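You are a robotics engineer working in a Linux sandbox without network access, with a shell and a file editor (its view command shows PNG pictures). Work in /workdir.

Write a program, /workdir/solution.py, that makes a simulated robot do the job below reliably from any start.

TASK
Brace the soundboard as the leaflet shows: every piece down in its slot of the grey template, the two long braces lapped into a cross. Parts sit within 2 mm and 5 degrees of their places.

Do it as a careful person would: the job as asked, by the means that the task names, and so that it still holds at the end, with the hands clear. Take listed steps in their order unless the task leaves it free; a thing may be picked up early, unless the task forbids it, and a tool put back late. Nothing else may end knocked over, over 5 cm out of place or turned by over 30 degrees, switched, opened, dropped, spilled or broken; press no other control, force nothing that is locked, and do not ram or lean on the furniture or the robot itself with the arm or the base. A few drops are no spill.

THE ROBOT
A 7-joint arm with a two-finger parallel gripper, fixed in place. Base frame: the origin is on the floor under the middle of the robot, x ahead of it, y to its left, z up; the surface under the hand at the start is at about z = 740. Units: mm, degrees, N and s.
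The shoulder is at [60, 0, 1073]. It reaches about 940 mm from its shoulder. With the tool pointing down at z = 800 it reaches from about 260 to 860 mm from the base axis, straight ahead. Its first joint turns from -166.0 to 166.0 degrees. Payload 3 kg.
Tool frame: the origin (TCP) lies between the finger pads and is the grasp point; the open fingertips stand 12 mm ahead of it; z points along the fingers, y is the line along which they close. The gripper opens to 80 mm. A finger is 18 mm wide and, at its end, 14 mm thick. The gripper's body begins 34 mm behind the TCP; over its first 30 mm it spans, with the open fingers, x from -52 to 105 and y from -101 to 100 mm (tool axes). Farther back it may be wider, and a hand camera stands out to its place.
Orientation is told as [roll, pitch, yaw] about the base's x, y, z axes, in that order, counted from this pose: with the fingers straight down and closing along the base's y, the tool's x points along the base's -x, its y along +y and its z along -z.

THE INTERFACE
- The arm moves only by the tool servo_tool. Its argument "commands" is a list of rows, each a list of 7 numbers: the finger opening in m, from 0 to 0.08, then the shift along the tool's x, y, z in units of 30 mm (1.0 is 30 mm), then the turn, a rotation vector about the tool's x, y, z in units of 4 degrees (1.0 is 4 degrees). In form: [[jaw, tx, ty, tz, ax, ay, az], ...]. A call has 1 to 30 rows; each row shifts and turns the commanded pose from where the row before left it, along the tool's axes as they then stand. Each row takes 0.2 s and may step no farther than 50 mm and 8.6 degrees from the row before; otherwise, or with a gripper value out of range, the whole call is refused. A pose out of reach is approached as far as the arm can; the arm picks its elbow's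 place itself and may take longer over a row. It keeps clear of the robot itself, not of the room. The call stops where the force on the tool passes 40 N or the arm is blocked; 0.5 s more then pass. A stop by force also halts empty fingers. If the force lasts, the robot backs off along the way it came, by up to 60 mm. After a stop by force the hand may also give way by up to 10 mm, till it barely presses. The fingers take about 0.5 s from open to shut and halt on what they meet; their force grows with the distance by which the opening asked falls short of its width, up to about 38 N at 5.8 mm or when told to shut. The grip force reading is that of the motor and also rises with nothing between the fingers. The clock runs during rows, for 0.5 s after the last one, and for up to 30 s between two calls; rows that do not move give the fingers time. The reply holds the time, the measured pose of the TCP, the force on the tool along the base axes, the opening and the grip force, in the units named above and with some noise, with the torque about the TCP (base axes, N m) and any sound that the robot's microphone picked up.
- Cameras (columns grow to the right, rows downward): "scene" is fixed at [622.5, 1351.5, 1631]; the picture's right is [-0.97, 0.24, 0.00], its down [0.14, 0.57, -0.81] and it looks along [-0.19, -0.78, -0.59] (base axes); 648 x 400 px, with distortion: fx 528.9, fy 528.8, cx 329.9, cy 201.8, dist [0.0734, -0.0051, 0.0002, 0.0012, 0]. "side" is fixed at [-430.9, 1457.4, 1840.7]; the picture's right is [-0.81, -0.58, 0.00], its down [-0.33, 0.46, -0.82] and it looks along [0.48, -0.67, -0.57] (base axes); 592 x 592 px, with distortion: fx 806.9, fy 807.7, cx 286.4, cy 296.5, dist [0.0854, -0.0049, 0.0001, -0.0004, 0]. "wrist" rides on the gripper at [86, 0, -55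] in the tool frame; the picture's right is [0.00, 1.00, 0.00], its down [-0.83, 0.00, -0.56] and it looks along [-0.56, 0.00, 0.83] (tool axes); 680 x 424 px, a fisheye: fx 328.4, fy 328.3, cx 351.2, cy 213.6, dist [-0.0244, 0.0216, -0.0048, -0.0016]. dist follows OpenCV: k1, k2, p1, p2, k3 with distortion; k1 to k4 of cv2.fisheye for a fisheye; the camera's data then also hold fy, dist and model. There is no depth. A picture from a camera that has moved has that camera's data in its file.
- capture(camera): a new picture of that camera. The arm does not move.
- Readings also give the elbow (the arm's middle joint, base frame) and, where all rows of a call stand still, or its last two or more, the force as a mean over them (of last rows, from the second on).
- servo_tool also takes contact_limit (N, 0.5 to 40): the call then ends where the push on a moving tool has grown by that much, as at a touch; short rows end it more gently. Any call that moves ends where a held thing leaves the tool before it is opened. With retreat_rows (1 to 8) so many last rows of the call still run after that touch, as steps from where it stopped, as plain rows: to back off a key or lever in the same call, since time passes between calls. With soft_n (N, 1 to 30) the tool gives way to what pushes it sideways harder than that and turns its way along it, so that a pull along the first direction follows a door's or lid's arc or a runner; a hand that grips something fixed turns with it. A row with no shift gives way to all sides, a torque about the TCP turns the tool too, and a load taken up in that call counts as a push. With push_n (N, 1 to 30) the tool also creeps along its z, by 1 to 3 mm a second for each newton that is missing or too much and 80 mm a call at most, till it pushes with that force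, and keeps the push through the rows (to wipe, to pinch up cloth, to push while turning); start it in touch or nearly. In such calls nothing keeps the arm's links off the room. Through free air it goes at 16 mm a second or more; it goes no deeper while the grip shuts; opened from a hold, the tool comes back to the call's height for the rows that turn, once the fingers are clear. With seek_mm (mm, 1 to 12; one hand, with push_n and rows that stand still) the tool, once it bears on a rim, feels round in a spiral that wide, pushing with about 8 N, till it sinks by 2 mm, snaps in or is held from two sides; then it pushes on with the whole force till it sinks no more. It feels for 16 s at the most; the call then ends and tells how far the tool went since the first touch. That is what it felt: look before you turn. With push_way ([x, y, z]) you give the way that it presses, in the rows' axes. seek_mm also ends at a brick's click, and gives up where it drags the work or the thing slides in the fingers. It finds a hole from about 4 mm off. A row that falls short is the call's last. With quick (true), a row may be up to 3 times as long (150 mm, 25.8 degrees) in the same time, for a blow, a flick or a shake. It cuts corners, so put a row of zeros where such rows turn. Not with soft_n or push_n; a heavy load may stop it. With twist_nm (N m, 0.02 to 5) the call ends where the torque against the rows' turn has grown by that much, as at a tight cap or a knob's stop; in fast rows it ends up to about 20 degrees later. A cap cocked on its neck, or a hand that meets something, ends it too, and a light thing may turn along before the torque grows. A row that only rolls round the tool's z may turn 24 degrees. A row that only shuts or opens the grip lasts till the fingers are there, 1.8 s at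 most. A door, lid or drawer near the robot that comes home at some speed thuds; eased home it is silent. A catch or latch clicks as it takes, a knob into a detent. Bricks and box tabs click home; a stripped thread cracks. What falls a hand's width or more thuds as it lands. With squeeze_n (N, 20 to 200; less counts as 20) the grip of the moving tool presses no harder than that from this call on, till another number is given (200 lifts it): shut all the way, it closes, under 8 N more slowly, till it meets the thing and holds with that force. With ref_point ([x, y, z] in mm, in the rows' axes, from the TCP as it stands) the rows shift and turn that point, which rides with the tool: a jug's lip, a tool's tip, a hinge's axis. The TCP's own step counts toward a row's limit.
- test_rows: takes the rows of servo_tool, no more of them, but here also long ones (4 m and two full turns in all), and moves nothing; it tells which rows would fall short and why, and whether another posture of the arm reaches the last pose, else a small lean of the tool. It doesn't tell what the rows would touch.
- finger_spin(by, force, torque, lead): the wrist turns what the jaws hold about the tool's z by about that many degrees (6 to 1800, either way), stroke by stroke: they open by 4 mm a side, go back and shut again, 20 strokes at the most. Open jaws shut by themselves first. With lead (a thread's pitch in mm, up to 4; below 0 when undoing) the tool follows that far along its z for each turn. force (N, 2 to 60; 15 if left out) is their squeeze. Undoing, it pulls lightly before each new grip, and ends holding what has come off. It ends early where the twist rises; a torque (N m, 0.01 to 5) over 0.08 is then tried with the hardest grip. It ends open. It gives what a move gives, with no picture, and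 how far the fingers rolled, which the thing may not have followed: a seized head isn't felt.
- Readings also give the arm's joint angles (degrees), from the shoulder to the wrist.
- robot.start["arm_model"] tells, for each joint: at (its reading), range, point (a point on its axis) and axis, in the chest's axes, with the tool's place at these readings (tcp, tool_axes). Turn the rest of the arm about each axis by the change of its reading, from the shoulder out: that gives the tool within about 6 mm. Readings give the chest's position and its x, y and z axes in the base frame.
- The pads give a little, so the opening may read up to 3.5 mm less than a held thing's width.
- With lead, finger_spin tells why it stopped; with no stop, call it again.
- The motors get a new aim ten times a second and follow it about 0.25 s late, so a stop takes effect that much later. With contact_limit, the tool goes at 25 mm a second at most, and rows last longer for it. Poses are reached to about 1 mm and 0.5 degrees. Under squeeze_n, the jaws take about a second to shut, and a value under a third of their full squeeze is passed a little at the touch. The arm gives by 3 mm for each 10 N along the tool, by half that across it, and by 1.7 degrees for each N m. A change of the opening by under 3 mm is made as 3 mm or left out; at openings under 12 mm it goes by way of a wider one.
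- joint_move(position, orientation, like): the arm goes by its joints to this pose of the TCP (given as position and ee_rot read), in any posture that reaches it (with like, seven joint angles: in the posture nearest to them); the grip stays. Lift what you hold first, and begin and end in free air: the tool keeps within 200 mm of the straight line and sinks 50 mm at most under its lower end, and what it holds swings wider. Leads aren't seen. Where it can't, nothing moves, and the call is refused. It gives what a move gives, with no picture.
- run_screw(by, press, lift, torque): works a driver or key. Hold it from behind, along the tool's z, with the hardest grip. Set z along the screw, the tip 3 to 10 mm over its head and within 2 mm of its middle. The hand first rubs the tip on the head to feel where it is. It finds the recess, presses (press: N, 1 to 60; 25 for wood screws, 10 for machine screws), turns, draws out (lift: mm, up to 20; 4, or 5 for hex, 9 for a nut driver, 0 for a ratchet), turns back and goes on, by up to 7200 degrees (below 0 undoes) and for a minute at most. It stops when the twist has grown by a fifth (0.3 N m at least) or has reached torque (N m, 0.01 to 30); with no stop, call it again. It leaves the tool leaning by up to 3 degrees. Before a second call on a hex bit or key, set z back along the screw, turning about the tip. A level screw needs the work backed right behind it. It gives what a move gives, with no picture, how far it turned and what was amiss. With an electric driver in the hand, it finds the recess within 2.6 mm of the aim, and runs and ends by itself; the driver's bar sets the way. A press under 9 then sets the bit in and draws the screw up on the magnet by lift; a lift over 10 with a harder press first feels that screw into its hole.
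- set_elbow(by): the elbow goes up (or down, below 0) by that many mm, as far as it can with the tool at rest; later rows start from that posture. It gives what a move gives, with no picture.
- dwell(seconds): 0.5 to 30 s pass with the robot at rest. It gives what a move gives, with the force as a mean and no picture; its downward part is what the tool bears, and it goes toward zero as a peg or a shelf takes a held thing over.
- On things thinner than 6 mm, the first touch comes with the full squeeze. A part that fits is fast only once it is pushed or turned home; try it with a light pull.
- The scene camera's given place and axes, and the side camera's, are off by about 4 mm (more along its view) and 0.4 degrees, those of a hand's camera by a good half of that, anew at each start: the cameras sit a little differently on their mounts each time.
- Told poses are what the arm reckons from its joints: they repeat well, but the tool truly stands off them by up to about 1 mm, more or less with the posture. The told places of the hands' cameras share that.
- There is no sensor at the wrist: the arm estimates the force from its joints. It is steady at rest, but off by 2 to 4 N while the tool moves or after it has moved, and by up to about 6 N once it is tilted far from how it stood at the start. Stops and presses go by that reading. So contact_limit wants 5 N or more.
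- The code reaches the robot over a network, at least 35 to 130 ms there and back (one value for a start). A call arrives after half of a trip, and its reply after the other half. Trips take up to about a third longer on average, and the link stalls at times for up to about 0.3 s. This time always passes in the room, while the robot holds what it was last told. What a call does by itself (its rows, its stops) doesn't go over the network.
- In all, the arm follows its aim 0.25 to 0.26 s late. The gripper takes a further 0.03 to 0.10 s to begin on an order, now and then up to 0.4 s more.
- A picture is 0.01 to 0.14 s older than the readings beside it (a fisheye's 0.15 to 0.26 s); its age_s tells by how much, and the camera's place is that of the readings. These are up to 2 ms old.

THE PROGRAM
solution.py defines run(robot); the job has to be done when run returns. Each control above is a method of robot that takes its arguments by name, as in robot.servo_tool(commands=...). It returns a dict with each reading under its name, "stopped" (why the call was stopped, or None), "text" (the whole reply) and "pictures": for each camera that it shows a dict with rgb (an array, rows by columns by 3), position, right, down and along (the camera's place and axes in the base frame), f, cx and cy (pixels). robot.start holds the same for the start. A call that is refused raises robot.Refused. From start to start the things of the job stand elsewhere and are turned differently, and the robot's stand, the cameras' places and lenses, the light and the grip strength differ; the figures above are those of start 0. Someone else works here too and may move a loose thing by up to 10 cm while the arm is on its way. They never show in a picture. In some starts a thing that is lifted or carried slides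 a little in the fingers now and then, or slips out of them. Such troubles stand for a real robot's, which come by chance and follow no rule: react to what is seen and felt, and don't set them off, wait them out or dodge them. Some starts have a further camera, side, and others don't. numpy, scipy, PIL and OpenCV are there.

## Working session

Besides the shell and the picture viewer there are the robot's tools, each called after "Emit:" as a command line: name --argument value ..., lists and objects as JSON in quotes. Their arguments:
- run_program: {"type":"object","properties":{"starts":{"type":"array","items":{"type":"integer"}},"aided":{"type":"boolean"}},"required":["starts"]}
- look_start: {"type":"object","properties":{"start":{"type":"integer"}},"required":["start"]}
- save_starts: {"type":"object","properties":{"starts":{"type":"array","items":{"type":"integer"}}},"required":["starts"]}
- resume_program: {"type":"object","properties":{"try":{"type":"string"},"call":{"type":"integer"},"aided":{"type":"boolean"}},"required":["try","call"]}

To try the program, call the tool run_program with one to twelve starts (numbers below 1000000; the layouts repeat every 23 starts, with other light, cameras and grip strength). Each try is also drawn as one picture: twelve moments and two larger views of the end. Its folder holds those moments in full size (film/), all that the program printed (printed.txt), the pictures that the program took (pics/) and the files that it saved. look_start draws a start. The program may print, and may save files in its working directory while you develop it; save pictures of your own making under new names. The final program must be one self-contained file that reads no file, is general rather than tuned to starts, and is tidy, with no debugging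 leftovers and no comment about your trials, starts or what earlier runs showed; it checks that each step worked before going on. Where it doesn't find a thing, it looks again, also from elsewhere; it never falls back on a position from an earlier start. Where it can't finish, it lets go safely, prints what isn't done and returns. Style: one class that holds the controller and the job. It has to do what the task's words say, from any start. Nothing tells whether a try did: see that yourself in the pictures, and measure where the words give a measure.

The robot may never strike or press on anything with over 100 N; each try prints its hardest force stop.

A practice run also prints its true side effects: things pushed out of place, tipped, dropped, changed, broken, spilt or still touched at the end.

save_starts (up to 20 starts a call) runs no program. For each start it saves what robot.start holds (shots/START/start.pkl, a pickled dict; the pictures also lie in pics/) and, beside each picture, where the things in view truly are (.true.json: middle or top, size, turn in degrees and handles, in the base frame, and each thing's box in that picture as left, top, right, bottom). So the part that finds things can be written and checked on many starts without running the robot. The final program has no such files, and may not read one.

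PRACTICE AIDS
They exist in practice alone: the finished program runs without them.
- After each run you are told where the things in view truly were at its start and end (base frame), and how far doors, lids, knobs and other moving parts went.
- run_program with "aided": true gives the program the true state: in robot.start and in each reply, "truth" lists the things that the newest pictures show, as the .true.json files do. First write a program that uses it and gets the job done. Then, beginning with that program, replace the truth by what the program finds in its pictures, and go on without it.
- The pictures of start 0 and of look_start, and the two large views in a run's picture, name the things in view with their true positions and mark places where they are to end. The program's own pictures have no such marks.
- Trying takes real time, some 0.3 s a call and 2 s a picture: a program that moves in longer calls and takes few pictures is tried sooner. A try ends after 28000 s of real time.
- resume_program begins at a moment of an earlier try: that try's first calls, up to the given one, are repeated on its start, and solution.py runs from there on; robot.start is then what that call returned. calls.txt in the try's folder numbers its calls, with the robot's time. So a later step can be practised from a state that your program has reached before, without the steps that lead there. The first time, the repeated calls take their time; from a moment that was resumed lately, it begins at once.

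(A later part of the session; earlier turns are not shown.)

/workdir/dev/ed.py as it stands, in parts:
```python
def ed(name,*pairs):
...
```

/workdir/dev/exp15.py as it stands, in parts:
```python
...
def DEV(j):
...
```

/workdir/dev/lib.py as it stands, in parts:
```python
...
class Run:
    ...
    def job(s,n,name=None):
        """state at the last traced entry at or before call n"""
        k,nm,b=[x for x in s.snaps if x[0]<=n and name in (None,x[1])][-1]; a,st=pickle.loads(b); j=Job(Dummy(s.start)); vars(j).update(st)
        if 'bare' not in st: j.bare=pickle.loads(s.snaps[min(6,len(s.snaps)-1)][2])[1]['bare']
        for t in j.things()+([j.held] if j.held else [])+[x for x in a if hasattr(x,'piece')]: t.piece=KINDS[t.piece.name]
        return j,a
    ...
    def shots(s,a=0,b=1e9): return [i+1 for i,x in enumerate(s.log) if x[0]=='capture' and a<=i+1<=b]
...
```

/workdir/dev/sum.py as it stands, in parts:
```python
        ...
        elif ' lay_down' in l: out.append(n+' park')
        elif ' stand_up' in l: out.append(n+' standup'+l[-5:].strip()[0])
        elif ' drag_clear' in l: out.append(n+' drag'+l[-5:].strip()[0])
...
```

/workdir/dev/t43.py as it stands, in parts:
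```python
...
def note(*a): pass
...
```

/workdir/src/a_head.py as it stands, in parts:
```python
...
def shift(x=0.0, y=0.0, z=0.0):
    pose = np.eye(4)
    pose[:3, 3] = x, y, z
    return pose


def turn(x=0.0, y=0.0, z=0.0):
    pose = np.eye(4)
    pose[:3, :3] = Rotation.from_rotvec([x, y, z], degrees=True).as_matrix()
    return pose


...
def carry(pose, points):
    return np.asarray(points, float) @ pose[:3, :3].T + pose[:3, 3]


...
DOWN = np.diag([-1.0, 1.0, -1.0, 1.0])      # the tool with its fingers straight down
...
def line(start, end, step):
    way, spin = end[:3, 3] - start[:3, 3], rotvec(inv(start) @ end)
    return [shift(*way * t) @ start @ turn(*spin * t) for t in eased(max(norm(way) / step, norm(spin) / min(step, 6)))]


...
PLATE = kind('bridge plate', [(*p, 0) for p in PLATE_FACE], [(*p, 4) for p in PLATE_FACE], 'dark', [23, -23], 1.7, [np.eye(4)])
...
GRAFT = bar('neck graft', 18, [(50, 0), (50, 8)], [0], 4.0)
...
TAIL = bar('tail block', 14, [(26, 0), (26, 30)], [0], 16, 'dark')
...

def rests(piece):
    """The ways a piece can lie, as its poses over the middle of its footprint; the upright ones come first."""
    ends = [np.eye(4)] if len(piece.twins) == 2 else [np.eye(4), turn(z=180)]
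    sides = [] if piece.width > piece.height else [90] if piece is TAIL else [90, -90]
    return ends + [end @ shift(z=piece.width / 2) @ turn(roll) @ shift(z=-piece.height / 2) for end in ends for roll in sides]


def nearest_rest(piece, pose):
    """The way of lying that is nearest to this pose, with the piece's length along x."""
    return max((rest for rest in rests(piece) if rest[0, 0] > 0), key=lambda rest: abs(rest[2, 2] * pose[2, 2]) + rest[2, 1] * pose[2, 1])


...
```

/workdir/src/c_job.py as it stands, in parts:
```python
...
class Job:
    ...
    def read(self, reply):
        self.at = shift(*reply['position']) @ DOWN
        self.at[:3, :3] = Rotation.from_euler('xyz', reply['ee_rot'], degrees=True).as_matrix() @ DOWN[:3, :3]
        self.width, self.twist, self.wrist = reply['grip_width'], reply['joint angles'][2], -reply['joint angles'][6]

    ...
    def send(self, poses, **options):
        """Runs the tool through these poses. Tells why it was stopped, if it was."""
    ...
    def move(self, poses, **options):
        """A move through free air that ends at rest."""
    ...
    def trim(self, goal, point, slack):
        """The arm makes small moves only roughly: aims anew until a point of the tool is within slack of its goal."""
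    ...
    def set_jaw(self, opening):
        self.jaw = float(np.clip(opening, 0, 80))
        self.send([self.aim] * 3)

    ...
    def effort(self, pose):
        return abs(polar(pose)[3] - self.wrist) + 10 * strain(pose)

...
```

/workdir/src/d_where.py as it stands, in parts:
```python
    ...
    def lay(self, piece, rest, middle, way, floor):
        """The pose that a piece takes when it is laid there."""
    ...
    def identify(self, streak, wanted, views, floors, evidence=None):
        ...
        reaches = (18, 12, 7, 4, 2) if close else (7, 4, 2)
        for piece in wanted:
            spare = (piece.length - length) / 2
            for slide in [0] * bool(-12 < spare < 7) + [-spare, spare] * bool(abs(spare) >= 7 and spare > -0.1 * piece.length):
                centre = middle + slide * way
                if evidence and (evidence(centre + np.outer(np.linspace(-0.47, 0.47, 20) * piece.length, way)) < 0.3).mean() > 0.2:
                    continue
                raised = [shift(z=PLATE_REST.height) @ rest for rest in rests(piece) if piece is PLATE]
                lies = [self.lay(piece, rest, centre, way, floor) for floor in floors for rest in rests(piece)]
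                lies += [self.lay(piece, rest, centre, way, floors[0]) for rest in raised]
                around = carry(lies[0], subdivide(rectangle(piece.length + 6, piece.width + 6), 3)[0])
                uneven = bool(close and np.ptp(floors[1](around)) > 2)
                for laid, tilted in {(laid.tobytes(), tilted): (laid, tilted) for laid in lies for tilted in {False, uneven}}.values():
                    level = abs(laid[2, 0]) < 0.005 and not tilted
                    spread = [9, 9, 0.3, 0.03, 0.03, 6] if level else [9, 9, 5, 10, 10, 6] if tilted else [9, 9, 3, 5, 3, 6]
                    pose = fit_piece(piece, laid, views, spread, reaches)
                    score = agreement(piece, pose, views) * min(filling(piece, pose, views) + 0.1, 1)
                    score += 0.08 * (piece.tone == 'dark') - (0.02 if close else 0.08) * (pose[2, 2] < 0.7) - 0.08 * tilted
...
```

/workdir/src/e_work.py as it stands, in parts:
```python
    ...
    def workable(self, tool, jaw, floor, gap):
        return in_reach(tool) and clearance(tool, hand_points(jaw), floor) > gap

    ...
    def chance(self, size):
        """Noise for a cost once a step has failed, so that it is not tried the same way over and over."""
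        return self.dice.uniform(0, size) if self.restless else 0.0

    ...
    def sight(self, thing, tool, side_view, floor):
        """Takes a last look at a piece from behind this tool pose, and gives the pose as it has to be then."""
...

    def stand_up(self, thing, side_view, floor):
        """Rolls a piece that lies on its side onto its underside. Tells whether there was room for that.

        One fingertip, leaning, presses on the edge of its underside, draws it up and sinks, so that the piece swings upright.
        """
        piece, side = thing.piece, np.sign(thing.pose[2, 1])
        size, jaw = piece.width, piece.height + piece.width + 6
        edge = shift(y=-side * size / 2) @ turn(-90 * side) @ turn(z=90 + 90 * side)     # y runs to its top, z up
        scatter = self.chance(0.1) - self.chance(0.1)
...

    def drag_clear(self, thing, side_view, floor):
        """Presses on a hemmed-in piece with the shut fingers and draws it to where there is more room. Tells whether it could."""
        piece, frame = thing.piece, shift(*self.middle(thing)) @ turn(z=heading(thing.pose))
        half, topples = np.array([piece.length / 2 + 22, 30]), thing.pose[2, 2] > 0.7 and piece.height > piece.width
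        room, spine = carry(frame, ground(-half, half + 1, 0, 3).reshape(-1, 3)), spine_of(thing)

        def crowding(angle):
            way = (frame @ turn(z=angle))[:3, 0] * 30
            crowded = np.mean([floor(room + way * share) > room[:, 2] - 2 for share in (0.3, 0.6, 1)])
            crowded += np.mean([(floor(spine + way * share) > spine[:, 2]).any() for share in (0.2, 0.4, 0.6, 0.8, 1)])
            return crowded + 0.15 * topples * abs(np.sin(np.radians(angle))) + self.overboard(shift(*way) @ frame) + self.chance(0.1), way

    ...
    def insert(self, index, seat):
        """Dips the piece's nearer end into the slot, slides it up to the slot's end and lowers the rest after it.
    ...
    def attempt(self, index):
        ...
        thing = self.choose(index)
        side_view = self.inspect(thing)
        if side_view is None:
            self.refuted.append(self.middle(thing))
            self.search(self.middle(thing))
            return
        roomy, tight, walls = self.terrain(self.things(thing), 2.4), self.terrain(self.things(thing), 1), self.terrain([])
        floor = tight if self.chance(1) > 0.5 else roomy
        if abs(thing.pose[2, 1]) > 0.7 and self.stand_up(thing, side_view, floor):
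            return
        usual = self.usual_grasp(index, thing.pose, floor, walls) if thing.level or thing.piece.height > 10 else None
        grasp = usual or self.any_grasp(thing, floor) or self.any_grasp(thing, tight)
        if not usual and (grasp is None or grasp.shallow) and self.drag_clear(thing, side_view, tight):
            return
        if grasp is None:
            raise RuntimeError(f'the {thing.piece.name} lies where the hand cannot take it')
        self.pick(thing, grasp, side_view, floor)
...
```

Emit:
run_program --starts '[124,127,131,132,133,135,136,137]' --aided true

```text
start 124: the program ran to its end; ended at 805 s after 386 calls; force stops 0; side effects: none; picture: runs/039_start124/film.png
truly, at the start (base frame, mm): top-notched cross brace middle [255.0, 571.0, 748.0], turned 45.0 degrees; bottom-notched cross brace middle [664.0, 167.0, 748.0], turned 42.0 degrees; thick cross bar middle [711.0, 140.0, 748.0], turned 47.0 degrees; long tone bar middle [298.0, 717.0, 747.0], turned -121.0 degrees; short tone bar middle [184.0, 703.0, 747.0], turned 41.0 degrees; finger brace middle [368.0, 702.0, 746.0], turned 96.0 degrees; finger brace middle [10.0, 676.0, 746.0], turned 118.0 degrees; finger brace middle [108.0, 605.0, 746.0], turned -134.0 degrees; finger brace middle [794.0, 43.0, 746.0], turned -122.0 degrees; finger brace middle [629.0, 50.0, 746.0], turned 161.0 degrees; finger brace middle [592.0, 151.0, 746.0], turned -158.0 degrees; flat neck graft middle [551.0, 22.0, 744.0], turned 154.0 degrees; tail block middle [511.0, 552.0, 755.0], turned 131.0 degrees; dark bridge plate middle [792.0, 129.0, 753.0], turned -51.0 degrees; bracing leaflet middle [690.0, 605.0, 873.0], turned -43.0 degrees
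truly, at the end (base frame, mm): top-notched cross brace middle [418.0, 333.0, 763.0], turned 0.0 degrees; bottom-notched cross brace middle [453.0, 367.0, 763.0], turned -90.0 degrees; thick cross bar middle [542.0, 242.0, 763.0], turned 45.0 degrees; long tone bar middle [367.0, 424.0, 762.0], turned -121.0 degrees; short tone bar middle [333.0, 444.0, 762.0], turned 59.0 degrees; finger brace middle [484.0, 445.0, 761.0], turned 0.0 degrees; finger brace middle [480.0, 229.0, 761.0], turned 135.0 degrees; finger brace middle [340.0, 300.0, 761.0], turned -90.0 degrees; finger brace middle [556.0, 305.0, 761.0], turned -45.0 degrees; finger brace middle [381.0, 300.0, 761.0], turned 90.0 degrees; finger brace middle [485.0, 404.0, 761.0], turned 180.0 degrees; flat neck graft middle [564.0, 222.0, 759.0], turned -135.0 degrees; tail block middle [311.0, 473.0, 770.0], turned 45.0 degrees; dark bridge plate middle [402.0, 382.0, 757.0], turned -45.0 degrees; wooden rest middle [790.0, 132.0, 745.0], turned 37.0 degrees
calls 386 cpu 28 seated 14

start 127: the program ran to its end; ended at 1086 s after 530 calls; force stops 0; side effects: none; picture: runs/039_start127/film.png
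truly, at the start (base frame, mm): top-notched cross brace middle [286.0, 606.0, 748.0], turned -140.0 degrees; bottom-notched cross brace middle [601.0, 198.0, 748.0], turned 45.0 degrees; thick cross bar middle [648.0, 191.0, 748.0], turned 53.0 degrees; long tone bar middle [192.0, 791.0, 747.0], turned 145.0 degrees; short tone bar middle [93.0, 431.0, 747.0], turned 128.0 degrees; finger brace middle [73.0, 505.0, 746.0], turned -31.0 degrees; finger brace middle [113.0, 698.0, 746.0], turned 43.0 degrees; finger brace middle [100.0, 598.0, 746.0], turned 180.0 degrees; finger brace middle [554.0, 59.0, 746.0], turned -92.0 degrees; finger brace middle [789.0, 101.0, 746.0], turned -128.0 degrees; finger brace middle [635.0, -32.0, 746.0], turned -26.0 degrees; flat neck graft middle [867.0, 171.0, 744.0], turned -30.0 degrees; tail block middle [200.0, 661.0, 755.0], turned 95.0 degrees; dark bridge plate middle [688.0, 90.0, 753.0], turned -37.0 degrees; wooden rest middle [688.0, 90.0, 745.0], turned 53.0 degrees
truly, at the end (base frame, mm): top-notched cross brace middle [382.0, 368.0, 763.0], turned 0.0 degrees; bottom-notched cross brace middle [417.0, 403.0, 763.0], turned -90.0 degrees; thick cross bar middle [507.0, 278.0, 763.0], turned 45.0 degrees; long tone bar middle [332.0, 460.0, 762.0], turned 59.0 degrees; short tone bar middle [298.0, 479.0, 762.0], turned 59.0 degrees; finger brace middle [449.0, 440.0, 761.0], turned 0.0 degrees; finger brace middle [305.0, 335.0, 761.0], turned 90.0 degrees; finger brace middle [450.0, 480.0, 761.0], turned -180.0 degrees; finger brace middle [345.0, 335.0, 761.0], turned -90.0 degrees; finger brace middle [520.0, 340.0, 761.0], turned -45.0 degrees; finger brace middle [445.0, 265.0, 761.0], turned -45.0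 degrees; flat neck graft middle [528.0, 257.0, 759.0], turned 45.0 degrees; tail block middle [275.0, 509.0, 770.0], turned 45.0 degrees; dark bridge plate middle [367.0, 418.0, 757.0], turned -45.0 degrees; wooden rest middle [688.0, 90.0, 745.0], turned 53.0 degrees
calls 530 cpu 37 seated 14

start 131: the program ran to its end; ended at 1046 s after 515 calls; force stops 0; side effects: none; picture: runs/039_start131/film.png
truly, at the start (base frame, mm): top-notched cross brace middle [294.0, 431.0, 748.0], turned 50.0 degrees; bottom-notched cross brace middle [760.0, 127.0, 748.0], turned -139.0 degrees; thick cross bar middle [719.0, 11.0, 748.0], turned -146.0 degrees; long tone bar middle [147.0, 451.0, 747.0], turned -39.0 degrees; short tone bar middle [449.0, 610.0, 747.0], turned -172.0 degrees; finger brace middle [245.0, 656.0, 746.0], turned 37.0 degrees; finger brace middle [138.0, 645.0, 746.0], turned 156.0 degrees; finger brace middle [411.0, 725.0, 746.0], turned -137.0 degrees; finger brace middle [614.0, -15.0, 746.0], turned -142.0 degrees; finger brace middle [474.0, 42.0, 746.0], turned -108.0 degrees; finger brace middle [847.0, 100.0, 746.0], turned 95.0 degrees; flat neck graft middle [854.0, -125.0, 744.0], turned 89.0 degrees; tail block middle [298.0, 512.0, 755.0], turned 28.0 degrees; dark bridge plate middle [787.0, -43.0, 753.0], turned -32.0 degrees
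truly, at the end (base frame, mm): top-notched cross brace middle [488.0, 262.0, 763.0], turned 0.0 degrees; bottom-notched cross brace middle [523.0, 296.0, 763.0], turned -90.0 degrees; thick cross bar middle [613.0, 171.0, 763.0], turned -135.0 degrees; long tone bar middle [438.0, 353.0, 762.0], turned -121.0 degrees; short tone bar middle [404.0, 373.0, 762.0], turned -121.0 degrees; finger brace middle [626.0, 234.0, 761.0], turned -45.0 degrees; finger brace middle [551.0, 159.0, 761.0], turned 135.0 degrees; finger brace middle [555.0, 374.0, 761.0], turned -179.0 degrees; finger brace middle [451.0, 229.0, 761.0], turned -89.0 degrees; finger brace middle [556.0, 334.0, 761.0], turned 0.0 degrees; finger brace middle [411.0, 229.0, 761.0], turned 90.0 degrees; flat neck graft middle [634.0, 150.0, 759.0], turned 45.0 degrees; tail block middle [381.0, 403.0, 770.0], turned 45.0 degrees; dark bridge plate middle [473.0, 312.0, 757.0], turned -45.0 degrees; bracing leaflet middle [767.0, 533.0, 873.0], turned -52.0 degrees
calls 515 cpu 30 seated 14

start 132: the program ran to its end; ended at 782 s after 373 calls; force stops 0; side effects: none; picture: runs/039_start132/film.png
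truly, at the start (base frame, mm): top-notched cross brace middle [226.0, 502.0, 748.0], turned 45.0 degrees; bottom-notched cross brace middle [601.0, 127.0, 748.0], turned 45.0 degrees; thick cross bar middle [669.0, 92.0, 748.0], turned 13.0 degrees; long tone bar middle [365.0, 605.0, 747.0], turned -42.0 degrees; short tone bar middle [188.0, 622.0, 747.0], turned -38.0 degrees; finger brace middle [268.0, 604.0, 746.0], turned -78.0 degrees; finger brace middle [290.0, 744.0, 746.0], turned -28.0 degrees; finger brace middle [103.0, 507.0, 746.0], turned -178.0 degrees; finger brace middle [552.0, -57.0, 746.0], turned -60.0 degrees; finger brace middle [686.0, -22.0, 746.0], turned -75.0 degrees; finger brace middle [574.0, 5.0, 746.0], turned 179.0 degrees; flat neck graft middle [616.0, -115.0, 744.0], turned -178.0 degrees; tail block middle [49.0, 487.0, 755.0], turned -63.0 degrees; dark bridge plate middle [776.0, 81.0, 753.0], turned -45.0 degrees
truly, at the end (base frame, mm): top-notched cross brace middle [382.0, 297.0, 763.0], turned 0.0 degrees; bottom-notched cross brace middle [417.0, 331.0, 763.0], turned -90.0 degrees; thick cross bar middle [507.0, 207.0, 763.0], turned 45.0 degrees; long tone bar middle [332.0, 389.0, 762.0], turned 59.0 degrees; short tone bar middle [298.0, 408.0, 762.0], turned -121.0 degrees; finger brace middle [449.0, 369.0, 761.0], turned 180.0 degrees; finger brace middle [445.0, 194.0, 761.0], turned -45.0 degrees; finger brace middle [449.0, 409.0, 761.0], turned -180.0 degrees; finger brace middle [305.0, 264.0, 761.0], turned 90.0 degrees; finger brace middle [520.0, 269.0, 761.0], turned -45.0 degrees; finger brace middle [345.0, 265.0, 761.0], turned -90.0 degrees; flat neck graft middle [528.0, 186.0, 759.0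], turned -135.0 degrees; tail block middle [275.0, 438.0, 770.0], turned -135.0 degrees; dark bridge plate middle [367.0, 347.0, 757.0], turned -45.0 degrees; wooden rest middle [774.0, 84.0, 745.0], turned 43.0 degrees; bracing leaflet middle [657.0, 548.0, 873.0], turned -54.0 degrees
calls 373 cpu 28 seated 14

start 133: the program ran to its end; ended at 1839 s after 945 calls; force stops 0; side effects: none; picture: runs/039_start133/film.png
truly, at the start (base frame, mm): top-notched cross brace middle [253.0, 544.0, 748.0], turned 50.0 degrees; bottom-notched cross brace middle [593.0, 148.0, 748.0], turned 45.0 degrees; thick cross bar middle [720.0, 146.0, 748.0], turned 30.0 degrees; long tone bar middle [342.0, 723.0, 747.0], turned -36.0 degrees; short tone bar middle [66.0, 421.0, 747.0], turned 17.0 degrees; finger brace middle [289.0, 527.0, 746.0], turned 50.0 degrees; finger brace middle [41.0, 590.0, 746.0], turned 29.0 degrees; finger brace middle [250.0, 674.0, 746.0], turned 31.0 degrees; finger brace middle [452.0, 1.0, 746.0], turned 111.0 degrees; finger brace middle [681.0, -46.0, 746.0], turned -106.0 degrees; finger brace middle [800.0, 68.0, 746.0], turned -134.0 degrees; flat neck graft middle [557.0, 6.0, 744.0], turned -162.0 degrees; tail block middle [108.0, 505.0, 755.0], turned 109.0 degrees; dark bridge plate middle [816.0, 152.0, 753.0], turned -49.0 degrees; bracing leaflet middle [714.0, 479.0, 873.0], turned -46.0 degrees
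truly, at the end (base frame, mm): 
Not finished: no finger brace was found. Not in their slots: finger brace, neck graft, thick cross bar, tail block
calls 945 cpu 113 seated 10

start 135: the program ran to its end; ended at 943 s after 452 calls; force stops 0; side effects: none; picture: runs/039_start135/film.png
truly, at the start (base frame, mm): top-notched cross brace middle [53.0, 561.0, 748.0], turned -47.0 degrees; bottom-notched cross brace middle [708.0, 164.0, 748.0], turned 42.0 degrees; thick cross bar middle [730.0, -45.0, 748.0], turned 121.0 degrees; long tone bar middle [327.0, 617.0, 747.0], turned -115.0 degrees; short tone bar middle [356.0, 779.0, 747.0], turned 128.0 degrees; finger brace middle [192.0, 252.0, 746.0], turned 59.0 degrees; finger brace middle [175.0, 731.0, 746.0], turned -110.0 degrees; finger brace middle [69.0, 479.0, 746.0], turned -161.0 degrees; finger brace middle [603.0, -31.0, 746.0], turned 132.0 degrees; finger brace middle [857.0, 8.0, 746.0], turned 78.0 degrees; finger brace middle [498.0, 45.0, 746.0], turned 57.0 degrees; flat neck graft middle [730.0, 120.0, 744.0], turned 42.0 degrees; tail block middle [187.0, 536.0, 755.0], turned 124.0 degrees; dark bridge plate middle [809.0, 121.0, 753.0], turned -33.0 degrees
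truly, at the end (base frame, mm): top-notched cross brace middle [382.0, 297.0, 763.0], turned 0.0 degrees; bottom-notched cross brace middle [417.0, 332.0, 763.0], turned -90.0 degrees; thick cross bar middle [507.0, 207.0, 763.0], turned -135.0 degrees; long tone bar middle [332.0, 389.0, 762.0], turned -121.0 degrees; short tone bar middle [298.0, 408.0, 762.0], turned 59.0 degrees; finger brace middle [450.0, 369.0, 761.0], turned 0.0 degrees; finger brace middle [444.0, 195.0, 761.0], turned 135.0 degrees; finger brace middle [450.0, 409.0, 761.0], turned -180.0 degrees; finger brace middle [305.0, 265.0, 761.0], turned 90.0 degrees; finger brace middle [520.0, 269.0, 761.0], turned 135.0 degrees; finger brace middle [345.0, 265.0, 761.0], turned 90.0 degrees; flat neck graft middle [528.0, 186.0, 759.0], turned 45.0 degrees; tail block middle [275.0, 438.0, 770.0], turned 45.0 degrees; dark bridge plate middle [367.0, 347.0, 757.0], turned -45.0 degrees; wooden rest middle [810.0, 120.0, 745.0], turned 58.0 degrees; bracing leaflet middle [628.0, 532.0, 873.0], turned -40.0 degrees
calls 452 cpu 31 seated 14

start 136: the program ran to its end; ended at 783 s after 353 calls; force stops 0; side effects: none; picture: runs/039_start136/film.png
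truly, at the start (base frame, mm): top-notched cross brace middle [266.0, 569.0, 748.0], turned 36.0 degrees; bottom-notched cross brace middle [611.0, 143.0, 748.0], turned 43.0 degrees; thick cross bar middle [689.0, 102.0, 748.0], turned -148.0 degrees; long tone bar middle [181.0, 664.0, 747.0], turned 98.0 degrees; short tone bar middle [54.0, 662.0, 747.0], turned -40.0 degrees; finger brace middle [238.0, 752.0, 746.0], turned 142.0 degrees; finger brace middle [5.0, 631.0, 746.0], turned -133.0 degrees; finger brace middle [131.0, 574.0, 746.0], turned -117.0 degrees; finger brace middle [617.0, -16.0, 746.0], turned -139.0 degrees; finger brace middle [799.0, 212.0, 746.0], turned 61.0 degrees; finger brace middle [618.0, -134.0, 746.0], turned 63.0 degrees; flat neck graft middle [760.0, -85.0, 744.0], turned 162.0 degrees; tail block middle [76.0, 475.0, 755.0], turned -83.0 degrees; dark bridge plate middle [796.0, 90.0, 753.0], turned -48.0 degrees; bracing leaflet middle [696.0, 492.0, 873.0], turned -48.0 degrees
truly, at the end (base frame, mm): top-notched cross brace middle [382.0, 297.0, 763.0], turned 0.0 degrees; bottom-notched cross brace middle [417.0, 332.0, 763.0], turned -90.0 degrees; thick cross bar middle [507.0, 207.0, 763.0], turned -135.0 degrees; long tone bar middle [332.0, 388.0, 762.0], turned 59.0 degrees; short tone bar middle [298.0, 408.0, 762.0], turned -121.0 degrees; finger brace middle [445.0, 194.0, 761.0], turned 135.0 degrees; finger brace middle [306.0, 264.0, 761.0], turned -90.0 degrees; finger brace middle [449.0, 369.0, 761.0], turned -180.0 degrees; finger brace middle [345.0, 265.0, 761.0], turned -90.0 degrees; finger brace middle [450.0, 409.0, 761.0], turned -180.0 degrees; finger brace middle [520.0, 269.0, 761.0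], turned 135.0 degrees; flat neck graft middle [529.0, 186.0, 759.0], turned -135.0 degrees; tail block middle [275.0, 438.0, 770.0], turned -135.0 degrees; dark bridge plate middle [367.0, 347.0, 757.0], turned -45.0 degrees; wooden rest middle [796.0, 90.0, 745.0], turned 42.0 degrees; bracing leaflet middle [696.0, 492.0, 873.0], turned -48.0 degrees
calls 353 cpu 26 seated 14

start 137: the program ran to its end; ended at 822 s after 389 calls; force stops 0; side effects: none; picture: runs/039_start137/film.png
truly, at the start (base frame, mm): top-notched cross brace middle [274.0, 648.0, 748.0], turned 50.0 degrees; bottom-notched cross brace middle [562.0, 125.0, 748.0], turned -124.0 degrees; thick cross bar middle [775.0, 356.0, 748.0], turned 62.0 degrees; long tone bar middle [237.0, 760.0, 747.0], turned -22.0 degrees; short tone bar middle [79.0, 656.0, 747.0], turned 64.0 degrees; finger brace middle [-15.0, 692.0, 746.0], turned -162.0 degrees; finger brace middle [249.0, 275.0, 746.0], turned -15.0 degrees; finger brace middle [121.0, 521.0, 746.0], turned 78.0 degrees; finger brace middle [623.0, 43.0, 746.0], turned 79.0 degrees; finger brace middle [779.0, 116.0, 746.0], turned 15.0 degrees; finger brace middle [377.0, 140.0, 746.0], turned 6.0 degrees; flat neck graft middle [747.0, -18.0, 744.0], turned -140.0 degrees; tail block middle [98.0, 779.0, 755.0], turned -40.0 degrees; dark bridge plate middle [756.0, 167.0, 753.0], turned -47.0 degrees
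truly, at the end (base frame, mm): top-notched cross brace middle [382.0, 368.0, 763.0], turned 0.0 degrees; bottom-notched cross brace middle [417.0, 403.0, 763.0], turned -90.0 degrees; thick cross bar middle [507.0, 277.0, 763.0], turned 45.0 degrees; long tone bar middle [332.0, 459.0, 762.0], turned -121.0 degrees; short tone bar middle [298.0, 479.0, 762.0], turned 59.0 degrees; finger brace middle [445.0, 265.0, 761.0], turned 135.0 degrees; finger brace middle [449.0, 480.0, 761.0], turned 0.0 degrees; finger brace middle [449.0, 440.0, 761.0], turned 0.0 degrees; finger brace middle [305.0, 335.0, 761.0], turned 90.0 degrees; finger brace middle [519.0, 340.0, 761.0], turned -45.0 degrees; finger brace middle [345.0, 335.0, 761.0], turned 90.0 degrees; flat neck graft middle [528.0, 257.0, 759.0], turned -135.0 degrees; tail block middle [275.0, 509.0, 770.0], turned -135.0 degrees; dark bridge plate middle [367.0, 418.0, 757.0], turned -45.0 degrees; wooden rest middle [754.0, 169.0, 745.0], turned 41.0 degrees; bracing leaflet middle [635.0, 621.0, 873.0], turned -48.0 degrees
calls 389 cpu 29 seated 14
```

```bash
cd /workdir; python3 dev/sum.py 039
```

```text
039_start124 taps 14 picks 15 : 166 dragT
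039_start127 taps 15 picks 20 : 49 slid; 89 slid; 129 slid; 145!X2 slipped; 165 suT; 382 gone:F(636; 400!F slipped
039_start131 taps 27 picks 17 : 454 gone:thick
039_start132 taps 15 picks 14 : 
039_start133 taps 10 picks 14 : 50 slid; 111 dragT; 244!F slipped; 254 miss ['F']; 256 gone:F(345; 256 CHECK7; 343 gone:F(455; 357 gone:F(226; 359 short; 360 short; 360!arm fell short of a pose; 367 gone:F(444; 367 CHECK10; 388 gone:F(456; 412 slid; 419 gone:F(572; 430 gone:F(572; 441 gone:F(572; 451 gone:F(572; 461 gone:F(572; 472 gone:F(572; 484 gone:F(572; 494 gone:F(572; 504 gone:F(572; 514 gone:F(572; 525 gone:F(572; 535 gone:F(572; 545 gone:F(572; 555 gone:F(572; 564 miss ['F']; 566 gone:F(444; 566 CHECK10; 588 miss ['F']; 596 miss ['F']; 616 miss ['F']; 627 miss ['F']; 627!no F was found; 632 gone:F(444; 632 CHECK10; 653 miss ['F']; 661 miss ['F']; 681 miss ['F']; 693 miss ['F']; 693!no F was found; 698 gone:F(444; 698 CHECK10; 719 miss ['F']; 727 miss ['F']; 747 miss ['F']; 757 miss ['F']; 757!no F was found; 761 gone:F(444; 761 CHECK10; 782 miss ['F']; 790 miss ['F']; 810 miss ['F']; 820 miss ['F']; 820!no F was found; 824 gone:F(444; 824 CHECK10; 842 miss ['F']; 851 miss ['F']; 870 miss ['F']; 879 miss ['F']; 879!no F was found; 884 gone:F(444; 884 CHECK10; 904 miss ['F']; 912 miss ['F']; 932 miss ['F']
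039_start135 taps 14 picks 18 : 
039_start136 taps 14 picks 14 : 
039_start137 taps 14 picks 16 : 
```

View /workdir/runs/039_start133/film.png

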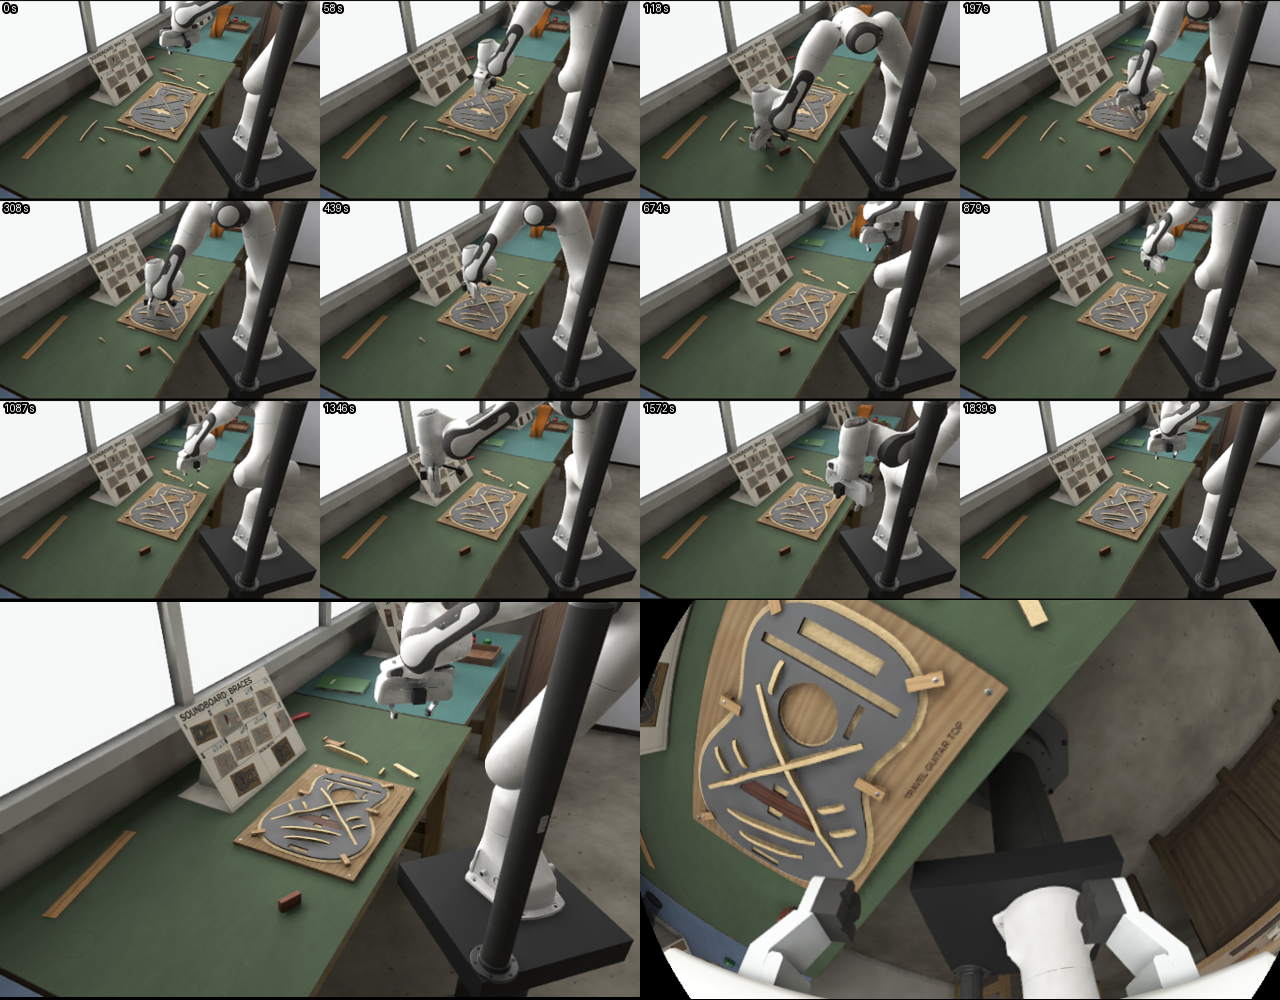

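```bash
cd /workdir; grep -v "trim\|missing" runs/039_start133/trace.txt | awk '($1>=238 && $1<=258) || ($1>=340 && $1<=432)' | cut -c1-150 | grep -v "find_pieces\|along\|grip \["; python3 - <<'E'
exec(open('/workdir/dev/lib.py').read())
R=Run('039_start133')
for n in (254,419): 
    n=R.shots(0,n)[-1]; print(n,[(t['centre'],t['yaw'],t['tilt']) for t in R.log[n-1][2]['truth'] if 'finger' in t['name']])
E
python3 dev/t42.py 039_start133:419 039_start133:343 039_start133:357 039_start133:388
```

```text
242    width 5.7 7.0 axis 1 [  0.48 391.31 759.2  110.52   0.     0.2 ]
243 pick finger brace(451.9 3.0 740.2 110.9)0.95 . . . -> None
244    stop: stopped in row 9: the held thing left the tool; the commanded pose is now the measured one z=799.5 w=0.0 [-0.9, -1.2, -0.8]
244 attempt TROUBLE the finger brace slipped out of the fingers
254 recover -> None
256    side finger brace(344.8 266.7 753.9 -89.8)0.24
256 inspect finger brace(345.0 266.1 755.2 -89.8) -> None
256 check 7 -> False
258    side finger brace(40.1 590.5 740.2 28.6)0.98
258 inspect finger brace(40.1 590.5 740.2 28.6)0.98 -> .
343    side finger brace(461.4 -5.2 743.7 86.4)0.51
343 inspect finger brace(455.5 -4.0 740.3 86.2)0.81 -> None
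357    side finger brace(222.1 176.1 740.2 135.2)0.44
357 inspect finger brace(226.7 179.6 740.0 134.3)0.68 -> None
359    short [ 14.1   13.94 -48.1    0.14   0.05  63.67] [ 46.94 264.82 822.1  -41.14   0.1    0.1 ] 157.07
360    short [ 14.4   13.54 -51.8    0.14   0.05  63.67] [ 46.84 264.74 818.4  -41.04   0.1    0.1 ] 157.07
360 attempt TROUBLE the arm fell short of a pose
365 recover -> None
367    side finger brace(444.8 195.9 760.2 -44.8)0.14
367 inspect finger brace(444.7 195.8 755.2 -44.8) -> None
367 check 10 -> False
388    side finger brace(461.8 -5.3 743.7 86.7)0.51
388 inspect finger brace(456.0 -4.1 740.3 86.8)0.69 -> None
402    side finger brace(454.6 -3.6 740.2 86.4)0.57
402 inspect finger brace(454.6 -3.6 740.2 86.4)0.57 -> .
408    width 5.7 7.0 axis 1 [ -0.54 395.02 758.4   86.84   0.1   -0.1 ]
409 pick finger brace(454.9 -3.6 740.3 86.2)0.57 . . . -> None
412    in hand [ 2.64 -0.23  2.54] [-0.01 -0.31  0.09] 0.8
412 aim_at_slot 10 (444.7 195.8 755.2 135.2) -> None
417 lay_down (572.1 83.2 740.2 134.8) -> None
419    side finger brace(572.5 83.2 740.2 134.9)0.52
419 inspect finger brace(572.1 83.2 740.2 134.8)0.57 -> None
430    side finger brace(572.9 83.1 740.2 134.9)0.51
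430 inspect finger brace(572.4 82.9 741.1 134.9)0.63 -> None
254 [([448.0, 369.0, 761.0], 0.0, 0), ([41.0, 590.0, 746.0], 29.0, 0), ([449.0, 409.0, 761.0], 0.0, 0), ([454.0, -5.0, 746.0], -94.0, 180), ([681.0, -46.0, 746.0], -106.0, 0), ([800.0, 68.0, 746.0], -134.0, 0)]
419 []
039_start133:419 finger brace[572.45  83.17 740.25] 134.9 0.52 agree 0.52 fill 1.00 [572.45  83.17 746.25] [0. 0. 1.] None
039_start133:343 finger brace[461.44  -5.19 743.71] 86.4 0.51 agree 0.53 fill 1.00 [455.45  -4.82 743.71] [-0. -1. -0.] ([454.0, -5.0, 746.0], -94.0, 180, [740.0, 752.0])
039_start133:357 finger brace[222.12 176.15 740.17] 135.2 0.44 agree 0.44 fill 1.00 [222.12 176.15 746.17] [ 0. -0.  1.] ([305.0, 265.0, 761.0], -90.0, 0, [755.0, 767.0])
039_start133:388 finger brace[461.76  -5.31 743.73] 86.7 0.51 agree 0.53 fill 1.00 [455.77  -4.97 743.73] [-0. -1.  0.] ([454.0, -5.0, 746.0], -94.0, 180, [740.0, 752.0])
```

View /workdir/view/a.png

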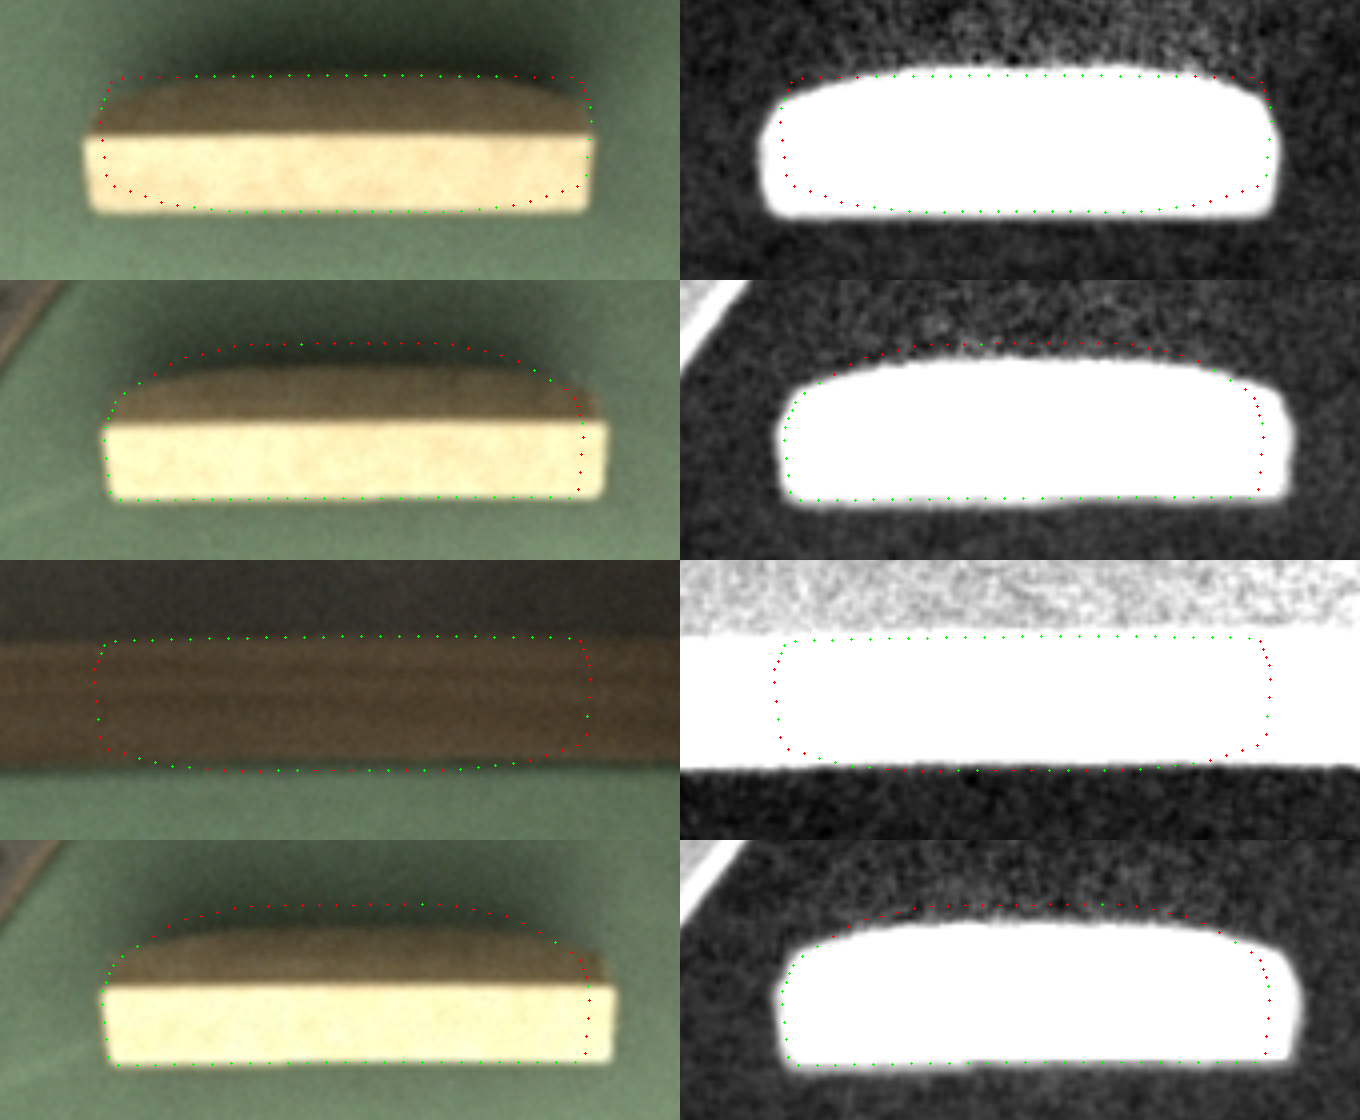

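```bash
cd /workdir; python3 - <<'E'
import sys; sys.path.insert(0,'/workdir/dev')
from ed import ed
ed('a','''def rests(piece):
    """The ways a piece can lie, as its poses over the middle of its footprint; the upright ones come first."""
    ends = [np.eye(4)] if len(piece.twins) == 2 else [np.eye(4), turn(z=180)]
    sides = [] if piece.width > piece.height else [90] if piece is TAIL else [90, -90]
    return ends + [end @ shift(z=piece.width / 2) @ turn(roll) @ shift(z=-piece.height / 2) for end in ends for roll in sides]
''','''def rests(piece):
    """The ways a piece can lie, as its poses over the middle of its footprint; the upright ones come first."""
    ends = [np.eye(4)] if len(piece.twins) == 2 else [np.eye(4), turn(z=180)]
    rolls = [0] if piece is PLATE else [0, 90] if piece is TAIL or piece is GRAFT else [0, 90, -90, 180]
    return [end @ shift(z=(piece.width if roll % 180 else piece.height) / 2) @ turn(roll) @ shift(z=-piece.height / 2)
            for roll in rolls for end in ends]
''','key=lambda rest: abs(rest[2, 2] * pose[2, 2]) + rest[2, 1] * pose[2, 1])','key=lambda rest: rest[2, :3] @ pose[2, :3])')
ed('d','''                lies = [self.lay(piece, rest, centre, way, floor) for floor in floors for rest in rests(piece)]
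''','''                lies = [self.lay(piece, rest, centre, way, floor) for floor in floors for rest in rests(piece) if close or rest[2, 2] > -0.5]
''')
s=open('/workdir/src/e_work.py').read()
a=s.index('    def stand_up('); b=s.index('    def drag_clear(')
new='''    def roll_over(self, thing, side_view, floor):
        """Rolls a piece from its back onto its side, or from its side onto its underside. Tells whether there was room.

        One fingertip, leaning, presses on an upper edge, draws it over the edge below and sinks, so that the piece swings round.
        """
        piece, up = thing.piece, np.round(thing.pose[2, :3])
        size, depth = (piece.height, piece.width) if up[2] else (piece.width, piece.height)
        jaw, scatter = size + depth + 6, self.chance(0.1) - self.chance(0.1)
        if up @ thing.pose[2, :3] < 0.99 or norm(up) > 1:
            return False

        def lower_edge(inward):
            frame = np.eye(4)
            frame[:3, :3] = np.c_[np.cross(inward, up), inward, up]
            return shift(z=piece.height / 2) @ frame @ shift(0, -depth / 2, -size / 2)

        def stations(pose, way):
            inset = (0.28 + way.lean / 75 + scatter) * min(size, depth)
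            top = size + inset * np.tan(np.radians(way.lean))
            path = [(inset, top + 2.5, way.lean), (inset, top - 1.7, way.lean), (-0.4 * size, size - 1.7, way.lean),
                    (-0.5 * size, 0.8 * inset, 0)]
            return [pose @ way.edge @ shift(way.x, y, z) @ turn(roll) @ shift(0, jaw / 2, 12) @ turn(z=way.flip) @ DOWN
                    for y, z, roll in path]

        places = np.arange(0, piece.length / 2 - 15, 15)
        ways = [SimpleNamespace(edge=lower_edge(inward), x=x, flip=flip, lean=lean)
                for inward in ([(0, 1, 0), (0, -1, 0)] if up[2] else [(0, 0, 1)])
                for x in np.r_[places, -places[1:]] for flip in (0, 180) for lean in (14, 0)]
        ways = [way for way in ways if all(self.workable(tool, jaw, floor, 0.5) for tool in stations(thing.pose, way))]
        if not ways:
            return False
        way = min(ways, key=lambda w: self.effort(stations(thing.pose, w)[0]) + 5 * abs(w.x) - 40 * w.lean + self.chance(300))
        self.sight(thing, shift(z=size) @ stations(thing.pose, way)[-1], side_view, floor)
        self.set_jaw(jaw)
        jaw, edge = self.width, thing.pose @ way.edge
        start = stations(thing.pose, way)[0]
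        self.move(line(self.aim, shift(z=12) @ start, 8) + line(shift(z=12) @ start, start, 6))
        self.trim(start, np.array([0, 0, 12]), (2, 0.4, 0.4))
        stages = stations(shift(*(self.aim - start)[:3, 3]) @ thing.pose, way)
        self.send([pose for a, b in zip(stages, stages[1:]) for pose in line(a, b, piece.width / 2)])
        note('   rolled', way.lean, carry(inv(edge) @ self.at, (0, 0, 12)) - [0, jaw / 2, 0], REC.log[-1][2]['force'])  #DEV
        away = shift(*edge[:3, 1] * -2) @ self.aim
        self.move(line(self.aim, away, 1) + line(away, shift(z=max(size, depth) + 12) @ away, 6))
        thing.pose = edge @ shift(y=0.6 * size) @ turn(90) @ inv(way.edge)
        return True

'''
open('/workdir/src/e_work.py','w').write(s[:a]+new+s[b:])
ed('e','if abs(thing.pose[2, 1]) > 0.7 and self.stand_up(thing, side_view, floor):','if thing.pose[2, 2] < 0.7 and self.roll_over(thing, side_view, floor):',
'thing.pose[2, 2] > 0.7 and piece.height > piece.width','thing.pose[2, 2] > 0.7 and piece.height > piece.width')
E
sed -i 's/ stand_up / roll_over /' src/z_dev.py; sed -i "s/' stand_up' in l/' stand_up' in l or ' roll_over' in l/" dev/sum.py
python3 dev/t43.py 025 028 030 039; python3 - <<'E'
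exec(open('/workdir/dev/lib.py').read())
R=Run('039_start133'); j,a=R.job(356,'inspect'); print(cv2.pointPolygonTest(j.bench,(226.7,179.6),True), j.bench.round().tolist())
E
cat dev/exp15.py
```

```text
right 420 [0.64 0.8  0.86 0.92]
right but low []
there but misfit [('108', 111, 'top-no', 0.72, 0.8, 0), ('108', 656, 'finger', 0.47, 17.4, 18), ('109', 83, 'bridge', 0.89, 3.3, 3), ('110', 137, 'top-no', 0.79, 0.5, 0), ('110', 373, 'finger', 0.81, 2.5, 87), ('110', 383, 'finger', 0.72, 2.2, 83), ('110', 852, 'tail b', 0.94, 1.4, 180)]
not there [('t72', 334, 'neck g', 0.45), ('101', 372, 'finger', 0.58), ('101', 563, 'finger', 0.57), ('104', 145, 'top-no', 0.38), ('104', 179, 'top-no', 0.42), ('110', 363, 'finger', 0.44), ('133', 357, 'finger', 0.44), ('133', 419, 'finger', 0.88)]
-5.859873998667129 [[1053.0, 154.0], [1050.0, 166.0], [972.0, 376.0], [969.0, 382.0], [609.0, 814.0], [576.0, 847.0], [558.0, 862.0], [534.0, 880.0], [516.0, 892.0], [501.0, 901.0], [474.0, 916.0], [468.0, 919.0], [441.0, 931.0], [426.0, 937.0], [390.0, 949.0], [366.0, 955.0], [81.0, 997.0], [66.0, 997.0], [-57.0, 874.0], [-255.0, 673.0], [-255.0, 670.0], [-183.0, 595.0], [-132.0, 544.0], [771.0, -353.0], [774.0, -353.0], [837.0, -302.0], [900.0, -239.0], [978.0, -158.0], [1038.0, -86.0], [1053.0, 58.0]]

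def knock(j,thing):
    v=j.inspect(thing); p=thing.piece; floor=j.terrain(j.things(thing),3); x=15 if p is LOW_CROSS else 0
    s=max((1,-1),key=lambda s:-floor(carry(thing.pose,ground((-p.length/2,5),(p.length/2,50),0,3).reshape(-1,3)*[1,s,1])).mean())
    E=shift(x,s*p.width/2)@turn(z=90+90*s); jaw=p.width+p.height+12
    hand=min((turn(z=f)@DOWN for f in (0,180)),key=lambda h:j.effort(thing.pose@E@h))
    def sw(a,pr=0): return thing.pose@E@shift(*carry(turn(a),(0,1.8,p.height))+[0,jaw/2,12-pr])@hand
    j.sight(thing,sw(0),v,floor); j.set_jaw(jaw); j.move(line(j.aim,sw(0,-3),8)); j.trim(sw(0,-3),np.zeros(3),(2,.3,.4)); off=shift(*(j.aim-sw(0,-3))[:3,3])
    j.send([off@sw(0,q) for q in (-2,-1,0,1,1.4,1.4)]+[off@sw(a,1.4) for a in range(4,49,4)])
    a=shift(*(thing.pose@E)[:3,1]*-12)@j.aim; j.move(line(j.aim,a,3)+line(a,shift(z=30)@a,8))
    thing.pose=thing.pose@shift(0,s*(p.height)/4,0)@shift(z=p.width/2)@turn(-90*s)@shift(z=-p.height/2)
P=[(1.4,.37,.42,.45,14,2),(1.4,.37,.35,.38,7,2),(2.2,.5,.4,.5,14,2),(1.2,.2,.35,.5,14,1),(1.5,.3,.25,.3,0,1)]
def DEV(j):
    global PRESS,OUT,SINK,INSET,LEAN,STEP
    at,w,tw,wr=j.at,j.width,j.twist,j.wrist; restore(j,'030_start108',246,'inspect'); j.at,j.width,j.twist,j.wrist=at,w,tw,wr; j.resync()
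    res={p:[] for p in P}
    for piece,xy in ((LONG_TONE,(0,0)),(FINGER,(245,656)),(SHORT_TONE,(0,0)),(THICK,(0,0))):
        for p in P*3:
          PRESS,OUT,SINK,INSET,LEAN,STEP=p; out=res[p]
          try:
            thing=min((t for t in j.loose if t.piece is piece),key=lambda t:norm(t.pose[:2,3]-xy)); v=j.inspect(thing)
            if v and thing.pose[2,2]>.7: knock(j,thing); v=j.inspect(thing)
            if not v: j.search(thing.pose[:3,3]); out.append('lost'); continue
            if thing.pose[2,2]>.7: out.append('noknock'); continue
            k=len(NOTES); side=np.sign(thing.pose[2,1])
            if not j.stand_up(thing,v,j.terrain(j.things(thing),1)): out.append('room'); continue
            t=min(REC.log[-1][2]['truth'] or [dict(centre=np.zeros(3),tilt=0)],key=lambda t:norm(t['centre']-thing.pose[:3,3]))
            out.append([l.split()[2] for l in NOTES[k:] if 'rolled' in l][-1]+('+' if t['tilt']<10 else '-')+'%.0f'%(-side*carry(inv(thing.pose),t['centre'])[1]))
          except (RuntimeError,ValueError) as e: out.append(str(e)[:30])
    for p in P: print(p,*res[p])
```

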